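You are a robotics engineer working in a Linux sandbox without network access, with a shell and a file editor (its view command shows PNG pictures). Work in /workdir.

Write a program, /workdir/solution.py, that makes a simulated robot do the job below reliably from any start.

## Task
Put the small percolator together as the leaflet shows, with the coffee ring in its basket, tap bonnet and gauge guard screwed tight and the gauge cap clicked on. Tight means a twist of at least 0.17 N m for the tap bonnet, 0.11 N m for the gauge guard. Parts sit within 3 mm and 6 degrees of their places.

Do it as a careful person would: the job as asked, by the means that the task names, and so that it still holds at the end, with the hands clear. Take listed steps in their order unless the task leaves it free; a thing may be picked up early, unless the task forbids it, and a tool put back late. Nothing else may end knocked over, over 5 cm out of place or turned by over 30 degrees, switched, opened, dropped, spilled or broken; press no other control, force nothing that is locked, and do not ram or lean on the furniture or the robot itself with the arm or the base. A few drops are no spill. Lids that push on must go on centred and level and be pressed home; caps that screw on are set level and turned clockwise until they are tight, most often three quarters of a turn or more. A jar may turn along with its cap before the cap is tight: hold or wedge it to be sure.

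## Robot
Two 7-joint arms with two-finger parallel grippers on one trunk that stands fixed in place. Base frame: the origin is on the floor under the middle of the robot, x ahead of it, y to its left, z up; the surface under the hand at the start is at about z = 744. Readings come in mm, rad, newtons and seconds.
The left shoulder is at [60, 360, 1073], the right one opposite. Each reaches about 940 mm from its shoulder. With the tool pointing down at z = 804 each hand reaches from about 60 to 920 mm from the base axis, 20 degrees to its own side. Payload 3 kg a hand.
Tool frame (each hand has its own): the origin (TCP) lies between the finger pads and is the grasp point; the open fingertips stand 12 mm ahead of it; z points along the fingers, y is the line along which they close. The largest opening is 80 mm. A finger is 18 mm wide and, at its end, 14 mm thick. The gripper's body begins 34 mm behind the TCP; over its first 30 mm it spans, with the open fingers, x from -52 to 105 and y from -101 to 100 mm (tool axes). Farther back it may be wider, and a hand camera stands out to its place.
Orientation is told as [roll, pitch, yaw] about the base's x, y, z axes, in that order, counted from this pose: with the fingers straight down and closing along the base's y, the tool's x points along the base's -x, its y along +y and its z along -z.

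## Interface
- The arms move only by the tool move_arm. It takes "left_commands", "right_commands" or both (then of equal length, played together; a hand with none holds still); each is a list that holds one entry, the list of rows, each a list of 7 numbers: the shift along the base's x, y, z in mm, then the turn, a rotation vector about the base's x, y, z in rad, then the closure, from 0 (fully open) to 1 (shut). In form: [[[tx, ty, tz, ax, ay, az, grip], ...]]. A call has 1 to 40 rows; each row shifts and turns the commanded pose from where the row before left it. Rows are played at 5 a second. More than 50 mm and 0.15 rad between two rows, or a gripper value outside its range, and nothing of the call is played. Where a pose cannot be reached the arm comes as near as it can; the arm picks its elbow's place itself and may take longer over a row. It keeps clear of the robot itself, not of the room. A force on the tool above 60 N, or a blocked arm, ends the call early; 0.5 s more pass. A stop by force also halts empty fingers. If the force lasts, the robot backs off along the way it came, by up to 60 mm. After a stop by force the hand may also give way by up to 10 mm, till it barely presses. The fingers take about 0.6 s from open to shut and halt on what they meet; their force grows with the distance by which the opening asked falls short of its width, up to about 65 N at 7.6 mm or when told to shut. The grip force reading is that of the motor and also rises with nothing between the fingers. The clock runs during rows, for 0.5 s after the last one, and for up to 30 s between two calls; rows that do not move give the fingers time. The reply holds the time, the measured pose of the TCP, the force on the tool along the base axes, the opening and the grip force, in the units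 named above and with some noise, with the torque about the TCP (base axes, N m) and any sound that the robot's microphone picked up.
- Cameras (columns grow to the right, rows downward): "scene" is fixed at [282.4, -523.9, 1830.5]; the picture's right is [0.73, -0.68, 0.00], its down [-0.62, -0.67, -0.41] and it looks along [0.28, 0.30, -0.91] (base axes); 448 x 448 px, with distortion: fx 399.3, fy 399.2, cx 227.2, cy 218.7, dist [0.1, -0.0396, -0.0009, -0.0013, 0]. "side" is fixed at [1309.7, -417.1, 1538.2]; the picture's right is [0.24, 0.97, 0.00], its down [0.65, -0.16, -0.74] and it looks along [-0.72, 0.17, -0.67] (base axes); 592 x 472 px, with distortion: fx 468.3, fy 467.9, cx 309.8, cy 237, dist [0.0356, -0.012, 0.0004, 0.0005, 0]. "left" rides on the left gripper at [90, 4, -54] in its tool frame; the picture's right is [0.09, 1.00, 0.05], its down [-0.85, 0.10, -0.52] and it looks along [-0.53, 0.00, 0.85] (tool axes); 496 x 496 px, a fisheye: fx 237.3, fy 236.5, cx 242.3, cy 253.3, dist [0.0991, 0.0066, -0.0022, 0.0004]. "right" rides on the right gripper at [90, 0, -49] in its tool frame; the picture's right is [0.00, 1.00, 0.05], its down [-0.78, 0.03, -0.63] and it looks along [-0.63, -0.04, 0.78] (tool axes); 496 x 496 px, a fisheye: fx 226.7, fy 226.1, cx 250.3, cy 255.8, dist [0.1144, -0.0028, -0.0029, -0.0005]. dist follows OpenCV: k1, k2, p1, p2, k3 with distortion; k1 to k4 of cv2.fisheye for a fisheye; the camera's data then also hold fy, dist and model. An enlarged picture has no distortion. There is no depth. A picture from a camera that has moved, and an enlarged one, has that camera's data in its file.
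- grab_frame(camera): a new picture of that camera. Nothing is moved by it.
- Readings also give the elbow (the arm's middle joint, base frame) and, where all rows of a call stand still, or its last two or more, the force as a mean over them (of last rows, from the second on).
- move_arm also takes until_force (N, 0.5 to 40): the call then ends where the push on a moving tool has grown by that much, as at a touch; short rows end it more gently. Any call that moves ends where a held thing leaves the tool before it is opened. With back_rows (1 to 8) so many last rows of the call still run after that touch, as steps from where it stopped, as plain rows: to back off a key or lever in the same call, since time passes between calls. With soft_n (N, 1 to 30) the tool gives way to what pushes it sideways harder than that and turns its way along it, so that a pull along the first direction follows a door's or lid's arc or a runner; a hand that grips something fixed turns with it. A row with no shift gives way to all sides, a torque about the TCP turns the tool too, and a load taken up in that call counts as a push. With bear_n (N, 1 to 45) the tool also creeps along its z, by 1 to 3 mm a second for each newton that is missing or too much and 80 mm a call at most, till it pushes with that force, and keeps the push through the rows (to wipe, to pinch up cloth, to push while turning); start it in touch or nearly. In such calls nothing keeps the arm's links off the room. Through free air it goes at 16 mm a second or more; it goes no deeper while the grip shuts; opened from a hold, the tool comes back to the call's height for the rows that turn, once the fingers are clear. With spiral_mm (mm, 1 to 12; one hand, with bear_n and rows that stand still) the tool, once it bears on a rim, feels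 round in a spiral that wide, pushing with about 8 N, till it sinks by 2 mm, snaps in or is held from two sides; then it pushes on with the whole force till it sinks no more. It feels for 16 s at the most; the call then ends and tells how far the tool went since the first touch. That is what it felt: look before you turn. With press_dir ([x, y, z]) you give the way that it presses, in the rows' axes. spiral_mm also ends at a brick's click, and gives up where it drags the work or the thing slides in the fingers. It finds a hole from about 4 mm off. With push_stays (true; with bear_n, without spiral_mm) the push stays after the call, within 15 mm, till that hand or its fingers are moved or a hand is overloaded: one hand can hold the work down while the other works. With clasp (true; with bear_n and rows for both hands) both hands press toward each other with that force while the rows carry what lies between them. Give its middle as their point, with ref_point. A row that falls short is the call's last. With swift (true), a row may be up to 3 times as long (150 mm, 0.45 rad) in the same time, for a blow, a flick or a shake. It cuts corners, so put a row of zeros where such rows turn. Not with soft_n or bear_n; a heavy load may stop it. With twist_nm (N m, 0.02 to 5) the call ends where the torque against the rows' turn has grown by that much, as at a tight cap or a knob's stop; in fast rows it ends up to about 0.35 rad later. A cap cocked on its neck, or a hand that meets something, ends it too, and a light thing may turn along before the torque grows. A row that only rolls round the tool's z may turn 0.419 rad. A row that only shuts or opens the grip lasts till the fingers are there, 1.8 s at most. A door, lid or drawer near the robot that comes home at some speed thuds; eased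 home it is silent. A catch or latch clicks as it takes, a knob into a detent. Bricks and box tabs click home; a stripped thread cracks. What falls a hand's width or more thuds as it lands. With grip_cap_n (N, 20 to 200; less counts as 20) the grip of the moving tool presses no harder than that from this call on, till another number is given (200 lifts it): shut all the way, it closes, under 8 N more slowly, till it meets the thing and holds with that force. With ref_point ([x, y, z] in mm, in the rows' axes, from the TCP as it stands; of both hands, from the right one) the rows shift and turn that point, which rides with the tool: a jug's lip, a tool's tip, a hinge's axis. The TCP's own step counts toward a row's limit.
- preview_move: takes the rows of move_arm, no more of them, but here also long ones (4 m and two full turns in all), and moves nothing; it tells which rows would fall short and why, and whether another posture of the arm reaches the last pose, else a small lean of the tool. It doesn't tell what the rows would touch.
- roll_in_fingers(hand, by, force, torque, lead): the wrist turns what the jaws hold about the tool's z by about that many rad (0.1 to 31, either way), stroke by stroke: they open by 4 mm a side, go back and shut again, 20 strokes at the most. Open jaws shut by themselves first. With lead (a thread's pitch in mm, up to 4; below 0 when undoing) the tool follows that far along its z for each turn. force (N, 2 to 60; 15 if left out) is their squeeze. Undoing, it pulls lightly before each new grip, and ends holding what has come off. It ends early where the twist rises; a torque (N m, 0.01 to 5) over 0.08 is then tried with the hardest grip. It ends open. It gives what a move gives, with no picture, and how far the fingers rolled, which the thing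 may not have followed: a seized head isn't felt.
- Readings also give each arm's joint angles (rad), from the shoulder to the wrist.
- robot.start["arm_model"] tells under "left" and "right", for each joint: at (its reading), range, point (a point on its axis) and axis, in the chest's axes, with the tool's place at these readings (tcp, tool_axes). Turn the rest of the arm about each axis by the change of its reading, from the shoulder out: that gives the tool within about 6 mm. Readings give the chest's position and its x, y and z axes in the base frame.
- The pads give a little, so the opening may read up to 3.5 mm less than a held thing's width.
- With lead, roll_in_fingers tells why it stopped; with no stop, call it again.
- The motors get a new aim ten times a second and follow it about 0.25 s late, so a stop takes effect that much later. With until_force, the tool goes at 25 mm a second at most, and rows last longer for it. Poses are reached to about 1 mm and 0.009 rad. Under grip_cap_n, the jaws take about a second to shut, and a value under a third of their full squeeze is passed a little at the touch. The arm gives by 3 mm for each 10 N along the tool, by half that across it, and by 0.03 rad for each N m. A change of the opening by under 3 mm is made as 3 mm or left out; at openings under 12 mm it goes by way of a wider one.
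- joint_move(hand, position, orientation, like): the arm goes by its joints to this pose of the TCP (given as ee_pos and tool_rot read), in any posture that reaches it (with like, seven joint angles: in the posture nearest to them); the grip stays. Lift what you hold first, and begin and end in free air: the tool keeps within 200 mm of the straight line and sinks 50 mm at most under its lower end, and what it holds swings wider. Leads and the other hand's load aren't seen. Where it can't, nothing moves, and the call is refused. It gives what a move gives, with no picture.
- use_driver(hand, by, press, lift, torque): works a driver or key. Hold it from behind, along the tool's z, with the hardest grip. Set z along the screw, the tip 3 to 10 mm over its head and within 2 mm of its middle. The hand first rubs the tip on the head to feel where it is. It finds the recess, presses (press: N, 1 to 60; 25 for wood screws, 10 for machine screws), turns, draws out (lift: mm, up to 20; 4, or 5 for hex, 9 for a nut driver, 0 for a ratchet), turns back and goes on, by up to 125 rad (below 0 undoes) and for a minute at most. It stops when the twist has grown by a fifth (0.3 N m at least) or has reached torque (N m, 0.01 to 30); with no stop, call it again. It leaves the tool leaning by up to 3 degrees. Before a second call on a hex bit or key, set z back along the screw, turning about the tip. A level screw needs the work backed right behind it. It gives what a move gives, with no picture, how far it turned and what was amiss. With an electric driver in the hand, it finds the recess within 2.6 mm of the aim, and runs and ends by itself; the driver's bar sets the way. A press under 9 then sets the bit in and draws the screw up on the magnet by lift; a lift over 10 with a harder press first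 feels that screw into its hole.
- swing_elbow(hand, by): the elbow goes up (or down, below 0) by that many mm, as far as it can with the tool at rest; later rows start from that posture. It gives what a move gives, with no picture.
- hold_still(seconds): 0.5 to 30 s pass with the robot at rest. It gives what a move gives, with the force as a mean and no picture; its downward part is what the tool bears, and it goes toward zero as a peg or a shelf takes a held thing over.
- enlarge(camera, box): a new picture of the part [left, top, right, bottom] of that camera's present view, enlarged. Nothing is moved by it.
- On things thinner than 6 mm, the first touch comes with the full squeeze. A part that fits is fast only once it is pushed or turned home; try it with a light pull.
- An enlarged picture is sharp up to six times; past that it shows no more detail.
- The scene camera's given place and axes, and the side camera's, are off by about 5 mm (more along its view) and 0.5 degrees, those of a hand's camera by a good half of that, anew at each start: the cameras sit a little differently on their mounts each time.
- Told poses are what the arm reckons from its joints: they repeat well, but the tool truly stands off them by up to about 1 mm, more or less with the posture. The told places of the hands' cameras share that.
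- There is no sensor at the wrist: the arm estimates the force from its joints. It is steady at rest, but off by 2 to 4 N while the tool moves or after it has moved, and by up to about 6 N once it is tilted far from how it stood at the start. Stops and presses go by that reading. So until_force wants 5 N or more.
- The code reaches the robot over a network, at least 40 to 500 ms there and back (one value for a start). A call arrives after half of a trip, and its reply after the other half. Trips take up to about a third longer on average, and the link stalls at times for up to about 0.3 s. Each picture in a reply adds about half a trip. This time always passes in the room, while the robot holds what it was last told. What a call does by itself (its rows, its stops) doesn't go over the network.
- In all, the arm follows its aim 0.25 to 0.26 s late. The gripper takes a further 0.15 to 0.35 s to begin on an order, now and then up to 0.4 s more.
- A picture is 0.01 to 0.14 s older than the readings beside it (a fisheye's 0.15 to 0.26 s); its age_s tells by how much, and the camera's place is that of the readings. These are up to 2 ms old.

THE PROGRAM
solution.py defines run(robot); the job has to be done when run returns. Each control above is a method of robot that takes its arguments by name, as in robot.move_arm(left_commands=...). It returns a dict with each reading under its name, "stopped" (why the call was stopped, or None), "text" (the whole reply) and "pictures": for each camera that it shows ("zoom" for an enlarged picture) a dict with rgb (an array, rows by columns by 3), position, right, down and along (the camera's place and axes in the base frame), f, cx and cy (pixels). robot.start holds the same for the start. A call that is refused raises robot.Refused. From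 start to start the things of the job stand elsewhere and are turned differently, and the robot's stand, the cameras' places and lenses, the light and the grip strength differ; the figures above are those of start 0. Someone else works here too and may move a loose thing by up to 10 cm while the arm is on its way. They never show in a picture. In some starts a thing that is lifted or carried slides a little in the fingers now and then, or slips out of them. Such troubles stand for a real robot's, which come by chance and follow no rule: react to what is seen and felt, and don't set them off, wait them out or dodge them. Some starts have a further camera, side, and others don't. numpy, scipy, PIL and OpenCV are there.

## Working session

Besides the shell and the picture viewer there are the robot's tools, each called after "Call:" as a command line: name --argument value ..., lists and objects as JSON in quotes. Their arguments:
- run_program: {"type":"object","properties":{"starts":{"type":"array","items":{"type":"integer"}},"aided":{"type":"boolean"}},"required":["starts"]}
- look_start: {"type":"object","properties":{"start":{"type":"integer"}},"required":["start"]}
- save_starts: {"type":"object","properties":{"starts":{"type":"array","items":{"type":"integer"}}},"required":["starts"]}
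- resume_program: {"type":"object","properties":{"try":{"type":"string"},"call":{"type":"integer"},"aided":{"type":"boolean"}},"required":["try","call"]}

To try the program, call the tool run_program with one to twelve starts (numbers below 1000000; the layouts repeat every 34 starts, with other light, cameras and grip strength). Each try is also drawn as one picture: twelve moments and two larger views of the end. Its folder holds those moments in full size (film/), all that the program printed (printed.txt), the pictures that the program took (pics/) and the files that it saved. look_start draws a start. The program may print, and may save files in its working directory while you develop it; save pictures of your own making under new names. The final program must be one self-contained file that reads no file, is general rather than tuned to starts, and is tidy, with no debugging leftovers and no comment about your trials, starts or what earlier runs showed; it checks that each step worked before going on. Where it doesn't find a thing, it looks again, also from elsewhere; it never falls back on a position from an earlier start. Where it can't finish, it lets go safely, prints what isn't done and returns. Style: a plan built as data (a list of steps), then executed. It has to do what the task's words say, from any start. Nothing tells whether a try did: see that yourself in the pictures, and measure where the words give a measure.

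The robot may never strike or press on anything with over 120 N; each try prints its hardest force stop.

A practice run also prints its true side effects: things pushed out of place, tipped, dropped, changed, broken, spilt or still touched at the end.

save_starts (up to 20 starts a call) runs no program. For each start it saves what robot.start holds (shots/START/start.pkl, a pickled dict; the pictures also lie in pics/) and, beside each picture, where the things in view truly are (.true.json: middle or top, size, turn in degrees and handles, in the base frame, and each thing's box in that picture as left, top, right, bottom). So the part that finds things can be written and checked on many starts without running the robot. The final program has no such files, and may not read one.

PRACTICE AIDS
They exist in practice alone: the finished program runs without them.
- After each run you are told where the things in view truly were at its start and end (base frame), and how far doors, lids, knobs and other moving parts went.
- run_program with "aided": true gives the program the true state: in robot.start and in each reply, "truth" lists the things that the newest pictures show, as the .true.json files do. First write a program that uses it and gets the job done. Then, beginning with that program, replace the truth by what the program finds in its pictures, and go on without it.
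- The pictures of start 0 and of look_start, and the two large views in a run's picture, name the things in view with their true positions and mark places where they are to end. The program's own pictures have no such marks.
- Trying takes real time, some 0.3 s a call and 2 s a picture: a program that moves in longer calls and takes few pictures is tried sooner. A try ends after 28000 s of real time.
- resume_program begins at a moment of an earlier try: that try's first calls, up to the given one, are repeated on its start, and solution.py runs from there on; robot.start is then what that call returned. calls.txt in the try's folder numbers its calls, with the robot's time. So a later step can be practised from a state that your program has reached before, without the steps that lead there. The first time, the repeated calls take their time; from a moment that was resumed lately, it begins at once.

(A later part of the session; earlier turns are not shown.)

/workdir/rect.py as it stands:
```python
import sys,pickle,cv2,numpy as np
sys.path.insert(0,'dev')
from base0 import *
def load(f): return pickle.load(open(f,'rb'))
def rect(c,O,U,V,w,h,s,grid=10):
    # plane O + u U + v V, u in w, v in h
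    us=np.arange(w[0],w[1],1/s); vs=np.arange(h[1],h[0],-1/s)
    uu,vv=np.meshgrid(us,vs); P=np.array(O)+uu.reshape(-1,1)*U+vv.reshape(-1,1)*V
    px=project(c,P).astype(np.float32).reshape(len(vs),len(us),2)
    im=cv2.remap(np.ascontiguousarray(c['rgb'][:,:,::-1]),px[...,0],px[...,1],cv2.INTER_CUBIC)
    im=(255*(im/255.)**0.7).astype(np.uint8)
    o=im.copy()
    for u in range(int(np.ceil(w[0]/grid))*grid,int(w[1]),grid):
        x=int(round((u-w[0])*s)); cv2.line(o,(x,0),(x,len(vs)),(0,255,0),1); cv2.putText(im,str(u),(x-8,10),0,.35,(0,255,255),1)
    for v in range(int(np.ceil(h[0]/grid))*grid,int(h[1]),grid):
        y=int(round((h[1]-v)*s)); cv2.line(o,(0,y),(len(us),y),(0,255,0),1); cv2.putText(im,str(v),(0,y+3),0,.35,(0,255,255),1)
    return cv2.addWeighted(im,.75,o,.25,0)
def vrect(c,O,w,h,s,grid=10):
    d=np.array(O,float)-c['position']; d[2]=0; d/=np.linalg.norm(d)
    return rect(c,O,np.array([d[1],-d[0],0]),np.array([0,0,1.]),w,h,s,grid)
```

View /workdir/v/m.png

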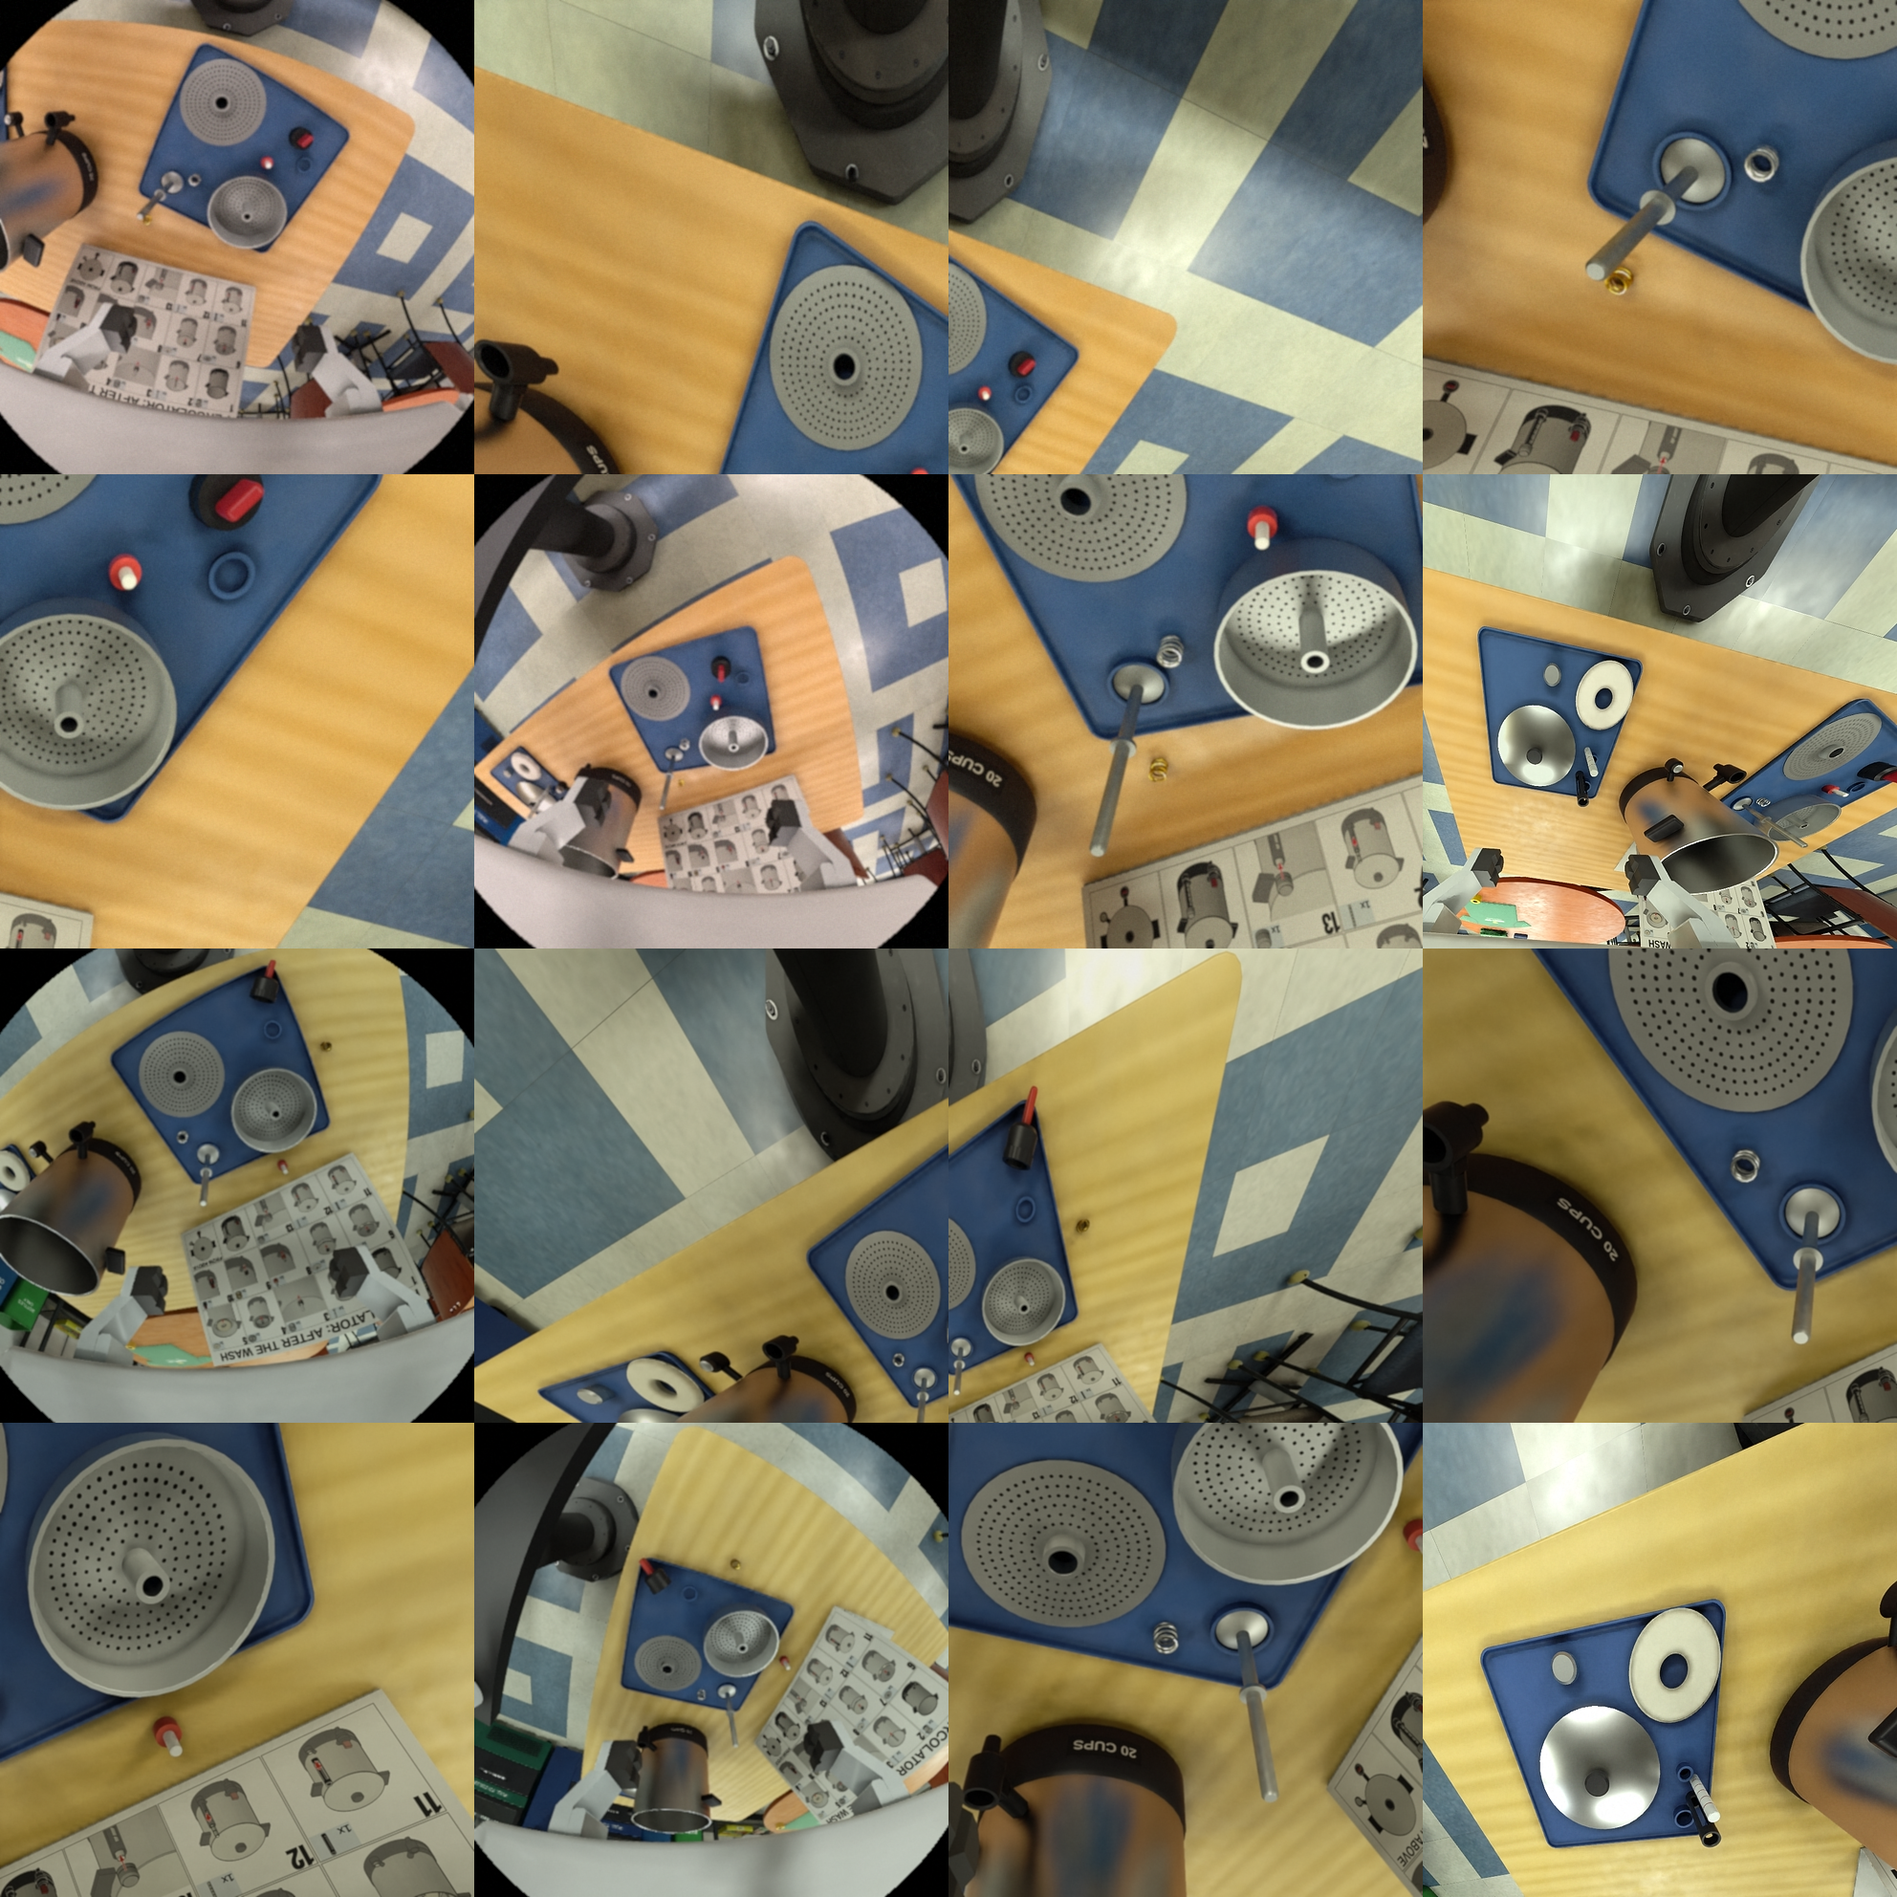

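```bash
cd /workdir && ls && cat dev/base0.py && cat tr.py mont.py && ls runs
```

```text
cal1.pkl
cal1.py
cal2.pkl
cal2.py
dev
mont.py
pics
rect.py
runs
shots
solution.py
start0
t1.py
t2.py
t3.py
t4.py
tr.py
v
import numpy as np, cv2, pickle
from scipy.spatial.transform import Rotation as Rot
R0=np.diag([-1.,1,-1])
def rot_of(rpy): return Rot.from_euler('xyz',rpy).as_matrix()@R0
def Rz(a): return Rot.from_rotvec([0,0,a]).as_matrix()
def ori(yaw,tilt=0):
    return Rz(np.radians(yaw))@Rot.from_rotvec([0,-np.radians(tilt),0]).as_matrix()@R0
def project(c,P):
    d=np.atleast_2d(P)-c['position']
    x,y,z=d@c['right'],d@c['down'],d@c['along']
    m=c.get('model')
    if m=='fisheye':
        r=np.hypot(x,y)+1e-9; t=np.arctan2(r,z); k=c['dist']
        s=t*(1+k[0]*t**2+k[1]*t**4+k[2]*t**6+k[3]*t**8)/r; a,b=x*s,y*s
    else:
        a,b=x/z,y/z
        if m=='radial':
            k1,k2,p1,p2,k3=c['dist']; r2=a*a+b*b; g=1+k1*r2+k2*r2**2+k3*r2**3
            a,b=a*g+2*p1*a*b+p2*(r2+2*a*a), b*g+p1*(r2+2*b*b)+2*p2*a*b
    return np.c_[c['f']*a+c['cx'], c.get('fy',c['f'])*b+c['cy']]
class D:
    def __init__(s,robot):
        s.r=robot; s.st=robot.start; s.g={'left':0.,'right':0.}; s.n=0; s.pics=dict(robot.start['pictures'])
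    def pose(s,h): return np.array(s.st[h+'_ee_pos']), rot_of(s.st[h+'_tool_rot'])
    def upd(s,r):
        s.st={**s.st,**r}; s.pics.update(r.get('pictures') or {}); return r
    def go(s,h,p,R=None,g=None,step=30,**kw):
        p0,Ra=s.pose(h); R=Ra if R is None else R
        if g is not None: s.g[h]=g
        w=Rot.from_matrix(R@Ra.T).as_rotvec(); d=np.array(p)-p0
        n=int(max(1,np.ceil(np.linalg.norm(d)/step),np.ceil(np.linalg.norm(w)/.14)))
        r=s.upd(s.r.move_arm(**{h+'_commands':[[[*map(float,d/n),*map(float,w/n),s.g[h]]]*n]},**kw))
        q,Rb=s.pose(h)
        print('go',h,np.round(p,1),'err',np.round(q-p,1),np.round(Rot.from_matrix(Rb@R.T).as_rotvec(),3),r['stopped'],r[h+'_ft_force'],r[h+'_joint angles'],list(r.get('pictures') or {}))
        return r
    def zoom(s,cam,P,size,name=None,fresh=False):
        if fresh: s.upd(s.r.grab_frame(camera=cam))
        c=s.pics[cam]; u=project(c,P)[0]; h=size/2/np.linalg.norm(np.array(P)-c['position'])*c['f']
        H,W=c['rgb'].shape[:2]
        box=[int(max(0,u[0]-h)),int(max(0,u[1]-h)),int(min(W,u[0]+h)),int(min(H,u[1]+h))]
        try: r=s.r.enlarge(camera=cam,box=box)
        except s.r.Refused as e: print('refused',name,box,e); return
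        z=r['pictures']['zoom']; s.n+=1; name=name or 'z%02d'%s.n
        cv2.imwrite(name+'.png',z['rgb'][:,:,::-1]); pickle.dump((z,{k:v for k,v in s.st.items() if k!='pictures'}),open(name+'.pkl','wb'))
        print(name,box,r['text'][-200:])
        return z
import pickle, json, glob, numpy as np
def truth(i):
    T={}
    for f in glob.glob(f'shots/{i}/pics/*.true.json'):
        for t in json.load(open(f))['things']: T[t['name']]=t
    return T
import sys, cv2, numpy as np
def mont(files, out, cols, size=None):
    ims=[cv2.imread(f) if isinstance(f,str) else f for f in files]
    if size is None: size=(max(i.shape[1] for i in ims), max(i.shape[0] for i in ims))
    o=[]
    for i in ims:
        s=min(size[0]/i.shape[1], size[1]/i.shape[0])
        j=cv2.resize(i,(int(i.shape[1]*s),int(i.shape[0]*s)),interpolation=cv2.INTER_AREA if s<1 else cv2.INTER_CUBIC) if s!=1 else i
        c=np.zeros((size[1],size[0],3),np.uint8); c[:j.shape[0],:j.shape[1]]=j; o.append(c)
    while len(o)%cols: o.append(np.zeros_like(o[0]))
    cv2.imwrite(out,np.vstack([np.hstack(o[r:r+cols]) for r in range(0,len(o),cols)]))
if __name__=='__main__':
    mont(sys.argv[3:],sys.argv[1],int(sys.argv[2]))
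003_start1
004_start4
005_start1
006_start1
008_start1
008_start3
008_start5
008_start7
009_start3
010_start0
010_start1
010_start12
010_start13
010_start14
010_start16
010_start21
010_start27
010_start29
010_start31
010_start4
010_start9
```

View /workdir/start0/pics/000_side.png

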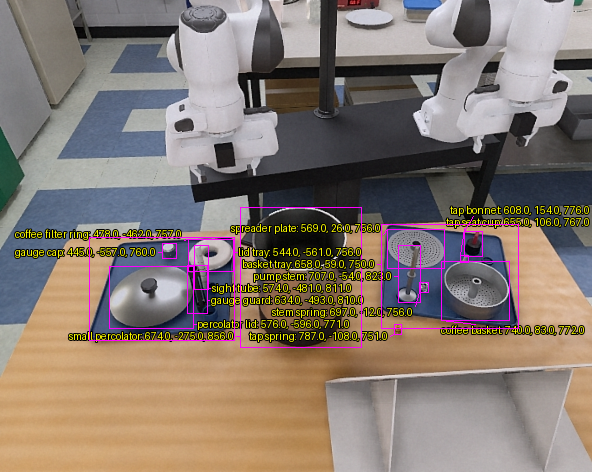

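```bash
cd /workdir && ls v runs/005_start1 runs/006_start1 runs/010_start1 && cat shots/1/pics/000_scene.true.json | head -c 2500 && python -c "
import pickle
s=pickle.load(open('shots/1/start.pkl','rb'))
for k,v in s.items():
    if k not in ('pictures','text'): print(k,v)
"
```

```text
runs/005_start1:
calls.txt
f_a.pkl
f_a.png
f_b.pkl
f_b.png
f_c.pkl
f_c.png
f_d.pkl
f_d.png
f_e.pkl
f_e.png
f_f.pkl
f_f.png
film
film.png
pics
printed.txt
s_coffee_basket.pkl
s_coffee_basket.png
s_coffee_filter_ring.pkl
s_coffee_filter_ring.png
s_gauge_guard.pkl
s_gauge_guard.png
s_percolator_lid.pkl
s_percolator_lid.png
s_pump_stem.pkl
s_pump_stem.png
s_small_percolator.pkl
s_small_percolator.png
s_spreader_plate.pkl
s_spreader_plate.png
s_stem_spring.pkl
s_stem_spring.png
s_tap_bonnet.pkl
s_tap_bonnet.png
s_tap_spring.pkl
s_tap_spring.png
solution.py

runs/006_start1:
calls.txt
film
film.png
g-40.pkl
g-40.png
g140.pkl
g140.png
g50.pkl
g50.png
gf.pkl
gf.png
gf2.pkl
gf2.png
gf3.pkl
gf3.png
h_bonnet.pkl
h_bonnet.png
h_bonnet2.pkl
h_bonnet2.png
h_cap.pkl
h_cap.png
h_cup.pkl
h_cup.png
h_cup2.pkl
h_cup2.png
h_guard.pkl
h_guard.png
h_guardtop.pkl
h_guardtop.png
h_lid.pkl
h_lid.png
h_ring.pkl
h_ring.png
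h_tube.pkl
h_tube.png
h_tubetop.pkl
h_tubetop.png
p_all.pkl
p_all.png
p_gauge.pkl
p_gauge.png
p_gauge2.pkl
p_gauge2.png
p_tap.pkl
p_tap.png
p_tap2.pkl
p_tap2.png
p_top.pkl
p_top.png
p_top2.pkl
p_top2.png
p_well.pkl
p_well.png
p_well2.pkl
p_well2.png
pics
printed.txt
solution.py

runs/010_start1:
calls.txt
film
film.png
pics
printed.txt
solution.py
survey.pkl

v:
m.png
m2.png
{"time_s": 0.0, "things": [{"name": "pump stem", "centre": [741.0, 71.0, 814.0], "size": [38.0, 38.0, 150.0], "yaw": -160.0, "tilt": 0, "foot_top_z": [739.0, 889.0], "box": [174, 224, 193, 296]}, {"name": "stem spring", "centre": [679.0, 72.0, 747.0], "size": [19.0, 19.0, 16.0], "yaw": -55.0, "tilt": 0, "foot_top_z": [739.0, 755.0], "box": [197, 297, 207, 308]}, {"name": "coffee basket", "centre": [755.0, 207.0, 763.0], "size": [132.0, 132.0, 49.0], "yaw": -119.0, "tilt": 0, "foot_top_z": [739.0, 788.0], "box": [78, 278, 155, 334]}, {"name": "coffee filter ring", "centre": [512.0, -327.0, 748.0], "size": [100.0, 100.0, 18.0], "yaw": -25.0, "tilt": 0, "foot_top_z": [739.0, 757.0], "box": [373, 259, 425, 285]}, {"name": "spreader plate", "centre": [606.0, 147.0, 747.0], "size": [136.0, 136.0, 16.0], "yaw": 80.0, "tilt": 0, "foot_top_z": [739.0, 755.0], "box": [152, 315, 231, 361]}, {"name": "percolator lid", "centre": [574.0, -486.0, 762.0], "size": [176.0, 176.0, 47.0], "yaw": -84.0, "tilt": 0, "foot_top_z": [739.0, 786.0], "box": [375, 227, 454, 261]}, {"name": "tap seat cup", "centre": [642.0, 242.0, 758.0], "size": [18.0, 18.0, 38.0], "yaw": -108.0, "tilt": 0, "foot_top_z": [739.0, 777.0], "box": [126, 328, 134, 347]}, {"name": "tap spring", "centre": [669.0, 344.0, 742.0], "size": [16.0, 16.0, 14.0], "yaw": 4.0, "tilt": 0, "foot_top_z": [735.0, 749.0], "box": [60, 359, 71, 372]}, {"name": "sight tube",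 "centre": [606.0, -336.0, 802.0], "size": [13.0, 13.0, 127.0], "yaw": -15.0, "tilt": 0, "foot_top_z": [739.0, 866.0], "box": [361, 206, 371, 254]}, {"name": "tap bonnet", "centre": [604.0, 253.0, 767.0], "size": [36.0, 36.0, 56.0], "yaw": 100.0, "tilt": 0, "foot_top_z": [739.0, 795.0], "box": [126, 329, 150, 370]}, {"name": "gauge guard", "centre": [673.0, -358.0, 801.0], "size": [22.0, 22.0, 125.0], "yaw": 170.0, "tilt": 0, "foot_top_z": [739.0, 864.0], "box": [342, 198, 355, 243]}, {"name": "gauge cap", "centre": [438.0, -393.0, 751.0], "size": [30.0, 30.0, 24.0], "yaw": 28.0, "tilt": 0, "foot_top_z": [739.0, 763.0], "box": [439, 265, 451, 278]}, {"name": "small percolator", "centre": [675.0, -131.0, 847.0], "size": [224.0, 231.0, 225.0], "yaw": -54.0, "tilt": 0, "foot_top_z": [735.0, 960.0], "box": [226, 165, 336, 293]}, {"name": "lid tray", "centre": [547.0, -421.0, 747.0], "size": [280.0, 280.0, 24.0], "yaw": -108.0, "tilt": 0, "foot_top_z": [735.0, 759.0], "box": [335, 227, 464, 297]}, {"name": "basket tray", "centre": [676.0, 177.0, 741.0], "size":stopped None
time 0.0
left_ee_pos [534.9, 288.4, 1098.9]
left_tool_rot [0.0, 0.0, 0.001]
left_ft_force [0.0, 0.0, 0.0]
left_ft_torque [0.0, 0.0, 0.0]
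left_finger_gap 80.0
left_grasp_force 0.1
left_joint angles [0.061, -0.222, 0.084, 2.244, 0.019, 1.121, 0.136]
left_elbow [70.0, 353.0, 1399.1]
right_ee_pos [611.0, -297.5, 1109.0]
right_tool_rot [0.0, 0.0, 0.0]
right_ft_force [0.0, 0.0, 0.0]
right_ft_torque [0.0, 0.0, 0.0]
right_finger_gap 80.0
right_grasp_force 0.1
right_joint angles [0.079, -0.005, 0.035, 1.976, 0.0, 1.171, 0.112]
right_elbow [139.9, -351.1, 1389.0]
chest position [-0.2, -0.0, 1073.0]
chest axes [[1.0, 0.0002, 0.0], [-0.0002, 1.0, 0.0], [0.0, 0.0, 1.0]]
arm_model {'left': {'at': [0.06161, -0.22235, 0.08325, 2.24432, 0.01972, 1.1198, 0.13544], 'range': [[-2.86234, 2.86234], [-1.72788, 1.72788], [-2.86234, 2.86234], [0.10472, 3.03687], [-2.86234, 2.86234], [-0.57596, 3.12414], [-3.64774, 2.07694]], 'point': [[60.0, 360.0, 0.0], [60.0, 360.0, 0.0], [-9.6, 364.3, 308.2], [70.0, 352.5, 326.4], [447.9, 299.9, 233.0], [447.9, 299.9, 233.0], [535.0, 288.1, 125.9]], 'axis': [[0.0, 0.0, -1.0], [0.0616, 0.9981, 0.0], [0.2202, -0.0136, -0.9754], [0.1424, 0.9896, 0.0184], [-0.8916, 0.1202, 0.4365], [0.1339, 0.991, 0.0005], [0.0006, -0.0006, 1.0]], 'slides': [False, False, False, False, False, False, False], 'tcp': [535.0, 288.2, 25.9], 'tool_axes': [[-1.0, -0.0011, 0.0006], [-0.0011, 1.0, 0.0006], [-0.0006, 0.0006, -1.0]]}, 'right': {'at': [0.07819, -0.00541, 0.03421, 1.97624, 0.00035, 1.17059, 0.11188], 'range': [[-2.86234, 2.86234], [-1.72788, 1.72788], [-2.86234, 2.86234], [0.10472, 3.03687], [-2.86234, 2.86234], [-0.57596, 3.12414], [-3.64774, 2.07694]], 'point': [[60.0, -360.0, 0.0], [60.0, -360.0, 0.0], [58.3, -360.1, 316.0], [140.3, -350.9, 316.4], [523.7, -307.6, 242.9], [523.7, -307.6, 242.9], [611.1, -297.7, 135.9]], 'axis': [[0.0, 0.0, 1.0], [-0.078, 0.997, 0.0], [-0.0054, -0.0004, 1.0], [-0.1122, 0.9937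, -0.0002], [0.9153, 0.1032, -0.3894], [-0.1121, 0.9937, 0.0001], [0.0002, 0.0001, -1.0]], 'slides': [False, False, False, False, False, False, False], 'tcp': [611.1, -297.7, 35.9], 'tool_axes': [[-1.0, -0.0005, -0.0002], [-0.0005, 1.0, 0.0001], [0.0002, 0.0001, -1.0]]}}
```

```bash
cd /workdir && cat cal1.py cal2.py t2.py
```

```text
from rect import *
import glob
from scipy.optimize import least_squares
def rays(c,px):
    a=(px[:,0]-c['cx'])/c['f']; b=(px[:,1]-c['cy'])/c.get('fy',c['f'])
    if c.get('model')=='fisheye':
        r=np.hypot(a,b)+1e-9; k=c['dist']; ts=np.linspace(0,1.5,600); t=np.interp(r,ts*(1+k[0]*ts**2+k[1]*ts**4+k[2]*ts**6+k[3]*ts**8),ts)
        return np.c_[a/r*np.sin(t),b/r*np.sin(t),np.cos(t)]
    v=np.c_[a,b,np.ones_like(a)]; return v/np.linalg.norm(v,axis=1,keepdims=True)
def axes(c):
    A=np.c_[c['right'],c['down'],c['along']]; u,_,v=np.linalg.svd(A); return u@v
def calib(R,h,ks,verbose=False):
    cs=[load(f'{R}/{h}_spin{k}.pkl')[0] for k in ks]
    sift=cv2.SIFT_create(4000,contrastThreshold=0.015,enable_precise_upscale=True); F=[]
    for c in cs:
        g=cv2.cvtColor(c['rgb'],cv2.COLOR_RGB2GRAY); kp,de=sift.detectAndCompute(g,None); px=np.array([k.pt for k in kp]); v=rays(c,px)
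        ok=(v[:,2]>.6)&(np.array([k.size for k in kp])<8); F.append((v[ok],de[ok]))
    M=[]
    for i in range(len(cs)):
        for j in range(i+1,len(cs)):
            m=cv2.BFMatcher().knnMatch(F[i][1],F[j][1],k=2); m=[a for a,b in m if a.distance<.75*b.distance]
            M.append((i,j,F[i][0][[a.queryIdx for a in m]],F[j][0][[a.trainIdx for a in m]]))
    def res(x):
        o=[]; dR=Rot.from_rotvec(x[3:]/1000).as_matrix()
        for i,j,a,b in M:
            A,B=axes(cs[i]),axes(cs[j]); t=cs[j]['position']+B@x[:3]-cs[i]['position']-A@x[:3]; t/=np.linalg.norm(t)
            a=a@(A@dR).T; b=b@(B@dR).T; na=np.cross(t,a); nb=np.cross(t,b)
            o.append(1000*(na*b).sum(1)/np.sqrt((na**2).sum(1)+(nb**2).sum(1)))
        return np.concatenate(o)
    x=np.zeros(6); ok=np.abs(res(x))<25
    for s in (4,1.5,.8):
        r=least_squares(lambda x:np.r_[res(x)[ok],x/8],x,loss='cauchy',f_scale=s); x=r.x
    e=res(x); sd=np.sqrt(np.diag(np.linalg.inv(r.jac.T@r.jac)))
    if verbose: print(R,h,ks,np.round(x,2),'n',(np.abs(e)<2).sum(),'mad %.2f'%np.median(np.abs(e[np.abs(e)<5])),np.round(sd,2))
    return x
if __name__=='__main__':
    out={}
    for R in sorted(glob.glob('runs/008*')):
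        for h in ('left','right'):
            calib(R,h,[0,1,2,3,4],True); out[R,h]=calib(R,h,range(7),True)
    pickle.dump(out,open('cal1.pkl','wb'))
from rect import *
from cal1 import axes
import glob
from scipy.optimize import least_squares
from mont import mont
ref=pickle.load(open('cal1.pkl','rb'))
G0=dict(a=8.75,zt=-5.,y0=0.,t=9.4,ts=8.2,tp=14.4,gw=3.,gd=1.6,zg=3.4,zb=11.,yo=27.,xo=10.,zo=-21.,y1=16.,x1=8.75,yi=20.,zi=-24.,xi=-10.,yk=13.,xk=10.,zk=-21.5,yk2=17.,gw2=3.,gd2=1.6,a2=8.75)
def segs(g):
    globals().update(g)
    return [((a,y0,zt),(a,y0+t,zt)),((a,y0+t,zt),(a,y0+t,zt+13)),((a,y0,zt),(a,y0,zg-gw2)),((a,y0,zg-gw2),(a,y0+gd2,zg)),((a,y0+gd2,zg),(a,y0,zg+gw2)),
     ((a,y0,zt),(gw,y0,zt)),((gw,y0,zt),(0,y0+gd,zt)),((0,y0+gd,zt),(-gw,y0,zt)),((-gw,y0,zt),(-a,y0,zt)),((-a,y0,zt),(-a,y0+ts,zt)),((-a,y0+ts,zt),(a,y0+ts,zt)),
     ((a,tp,zt),(a,tp,zt+13)),((a-.3,y0+1,zb),(a-.3,y0+t,zb)),((xo,yo,zo),(xo,yo,-31)),((x1,y1,zt),(xo,yo,zo)),((-a,y0+ts,zt),(xi,yi,zi))]
def pts(g,gap,sides):
    P=[];T=[];I=[]
    for s in sides:
        for k,(p,q) in enumerate(segs(g)):
            p=np.array(p,float);q=np.array(q,float); n=NS[k]
            u=np.linspace(.2,.8,n)[:,None]; w=p+(q-p)*u; w[:,1]=s*(w[:,1]+gap/2); d=(q-p)*[1,s,1]
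            P.append(w);T.append(np.tile(d/np.linalg.norm(d),(n,1))); I+= [k]*n
    return np.vstack(P),np.vstack(T),np.array(I)
NS=[10,10,4,3,3,4,3,3,4,8,12,10,8,8,12,12]
def prep(c):
    return cv2.GaussianBlur(np.sqrt(c['rgb'].astype(np.float32)*255+200),(0,0),.9)
def prof(img,px,n,L):
    s=np.arange(-L-1,L+1.01,.5); t=np.c_[-n[:,1],n[:,0]]; acc=0
    for k in (-1.5,0,1.5):
        q=(px[:,None]+s[None,:,None]*n[:,None]+k*t[:,None]).astype(np.float32)
        acc=acc+cv2.remap(img,q[...,0],q[...,1],cv2.INTER_LINEAR,borderMode=cv2.BORDER_REPLICATE)/3
    return s[1:-1],np.linalg.norm(acc[:,2:]-acc[:,:-2],axis=2)
class Shot:
    def __init__(s,f,h,sg):
        s.c,st=load(f); s.gap=st[h+'_finger_gap']; s.sides=[sg] if sg else [1,-1]; s.img=prep(s.c)
        p=np.array(st[h+'_ee_pos']); M=rot_of(st[h+'_tool_rot']); s.t=M.T@(s.c['position']-p); s.A=M.T@axes(s.c)
    def proj(s,P,x):
        d=(P-s.t0-s.A0@x[:3])@(s.A0@Rot.from_rotvec(x[3:]/1000).as_matrix()); return d[:,:2]/d[:,2:]*s.c['f']+[s.c['cx'],s.c['cy']]
    def geo(s,g,x):
        P,T,I=pts(g,s.gap,s.sides); u=s.proj(P,x); t=s.proj(P+.1*T,x)-u; t/=np.linalg.norm(t,axis=1,keepdims=True); return u,np.c_[-t[:,1],t[:,0]],I
    def search(s,g,x,L):
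        u,n,I=s.geo(g,x); d,e=prof(s.img,u,n,L); w=e*np.exp(-.5*(d/L)**2); k=np.clip(w.argmax(1),1,len(d)-2); r=np.arange(len(k))
        a,b,c=e[r,k-1],e[r,k],e[r,k+1]; off=d[k]+.5*np.clip((a-c)/(2*(a-2*b+c)-1e-6),-1,1)
        s.q=u+off[:,None]*n; s.n=n; s.w=np.minimum(b/6,1)*(b>1.5)*(b>=a)*(b>=c)*(u.min(1)>5)*(u.max(1)<490); s.I=I
    def res(s,g,x): return ((s.proj(pts(g,s.gap,s.sides)[0],x)-s.q)*s.n).sum(1)*s.w
def coarse(S,g,x):
    for sh in S:
        sh.gx=cv2.Sobel(cv2.GaussianBlur(sh.img,(0,0),2),-1,1,0)/8; sh.gy=cv2.Sobel(cv2.GaussianBlur(sh.img,(0,0),2),-1,0,1)/8
    best=(-1,None)
    for step,rng in ((.7,9),(.25,1)):
        gr=np.arange(-rng,rng+.01,step); D=np.stack(np.meshgrid(gr,gr,gr),-1).reshape(-1,3); sc=0
        for sh in S:
            u,n,I=sh.geo(g,x); u=u[::2];n=n[::2]; J=np.stack([sh.geo(g,x+np.eye(6)[k])[0][::2]-u for k in range(3)])
            q=np.clip(np.rint(u+np.einsum('dk,knc->dnc',D,J)).astype(int),0,495); H,W=sh.img.shape[:2]; qx=np.minimum(q[...,0],W-1); qy=np.minimum(q[...,1],H-1)
            v=np.abs(sh.gx[qy,qx,1]*n[:,0]+sh.gy[qy,qx,1]*n[:,1]); sc=sc+np.minimum(v,3).mean(1)
        x=x+np.r_[D[sc.argmax()],0,0,0]
    return x
if __name__=='__main__':
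    inst=[];X=[]
    for (R,h),x in ref.items():
        S=[Shot(f'{R}/{h}_fin{g}_{sg}.pkl',h,sg) for g,sg in ((0,1),(0,-1),(.4,1),(.4,-1),(.8,0))]
        for s in S: s.t0=np.mean([k.t for k in S],0); s.A0=Rot.from_matrix([k.A for k in S]).mean().as_matrix()
        x=coarse(S[:2],G0,np.r_[0,0,0,x[3:]]); print(R,h,np.round(x,2),[s.gap for s in S]); inst.append(S); X.append(x)
    keys=[k for k in G0 if k not in('zt','y0','yk','xk','zk','yk2','a2','zi','zo')]; X=np.array(X); R0_=X[:,3:].copy()
    v=np.r_[X.ravel(),[G0[k] for k in keys],np.zeros(16)]
    def un(v): return v[:48].reshape(8,6),{**G0,**dict(zip(keys,v[48:48+len(keys)]))},v[48+len(keys):].reshape(8,2)
    def setgap(S,dg):
        for s,k in zip(S,(None,None,0,0,1)):
            if not hasattr(s,'g0'): s.g0=s.gap
            s.gap=s.g0+(0 if k is None else dg[k])
    for L in (12,7,4,3,3):
        X,g,dg=un(v)
        for S,x,e in zip(inst,X,dg):
            setgap(S,e)
            for s in S: s.search(g,x,L)
        def res(v):
            X,g,dg=un(v); o=[]
            for S,x,e in zip(inst,X,dg):
                setgap(S,e); o+=[s.res(g,x) for s in S]
            return np.r_[np.concatenate(o),((X[:,3:]-R0_)*.7).ravel(),(v[48:48+len(keys)]-[G0[k] for k in keys])*.2,dg.ravel()*2]
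        r=least_squares(res,v,loss='soft_l1',f_scale=L/8,max_nfev=6); v=r.x; print(L,np.median(np.abs(r.fun)))
    X,g,dg=un(v); print({k:round(float(g[k]),2) for k in g}); print(np.round(np.c_[X,X[:,3:]-R0_,dg],2))
    print('mean tool-frame shift',np.mean([S[0].A0@x[:3] for S,x in zip(inst,X)],0))
    pickle.dump((g,X),open('cal2.pkl','wb'))
    E=np.concatenate([s.res(g,x) for S,x in zip(inst,X) for s in S]); I=np.concatenate([s.I for S in inst for s in S]); W=np.concatenate([s.w for S in inst for s in S])
    for k in range(16): print(k,'%.2f %.2f'%(np.median(np.abs(E[(I==k)&(W>0)])),W[I==k].mean()),end=' | ')
    o=[]
    for S,x in list(zip(inst,X))[::4]:
        for s in (S[0],S[1],S[4]):
            im=cv2.resize(s.c['rgb'][:,:,::-1],None,fx=1.3,fy=1.3)
            for u in s.geo(g,x)[0]: cv2.circle(im,tuple(np.rint(((u+.5)*1.3-.5)*8).astype(int)),8,(0,0,255),-1,cv2.LINE_AA,3)
            o.append(im)
    mont(o,'v/m.png',3)
    print()
    for S,x in zip(inst,X):
        y=np.r_[x[:3],0,0,0]; y=coarse(S[:2],g,y)
        for L in (8,4,3,3):
            for s in S[:2]: s.search(g,y,L)
            y=least_squares(lambda y:np.r_[np.concatenate([s.res(g,y) for s in S[:2]]),y[3:]*.05],y,loss='cauchy',f_scale=L/6).x
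        print(np.round(y-x,2))
from rect import *
from mont import mont
from tr import truth
from cal1 import axes
T=truth(1)
g,X=pickle.load(open('cal2.pkl','rb')); ref=pickle.load(open('cal1.pkl','rb'))
CAL={'left':np.r_[X[0][:3],ref['runs/008_start1','left'][3:]],'right':np.r_[X[1][:3],ref['runs/008_start1','right'][3:]]}
def cal(f,h):
    c,st=load('runs/006_start1/'+f+'.pkl'); A=axes(c); x=CAL[h]; c['position']=c['position']+A@x[:3]; A=A@Rot.from_rotvec(x[3:]/1000).as_matrix(); c['right'],c['down'],c['along']=A.T; return c
def O(n): return np.array([*T[n]['centre'][:2],T[n]['foot_top_z'][0]],float)
a=np.radians(-54); y=np.array([-np.sin(a),np.cos(a),0]); C=O('small percolator')+28.5*y
if __name__=='__main__':
    print(C)
    X_,Y_=np.eye(3)[:2]
    o=[rect(cal('p_top','right'),C+[0,0,225],X_,Y_,(-120,120),(-120,120),2.6,10),rect(cal('p_top2','right'),C+[0,0,225],X_,Y_,(-120,120),(-120,120),2.6,10)]
    for z in (55,):
        o+=[rect(cal('p_well','right'),C+[0,0,z],X_,Y_,(-40,40),(-40,40),7.8,10),rect(cal('p_well2','right'),C+[0,0,z],X_,Y_,(-40,40),(-40,40),7.8,10)]
    tap=C-131*y
    o+=[vrect(cal('p_tap','right'),tap,(-40,40),(30,110),7.8,5),rect(cal('p_tap2','right'),tap+[0,0,95],X_,Y_,(-30,30),(-30,30),10,5)]
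    mont(o,'v/m.png',3)
```

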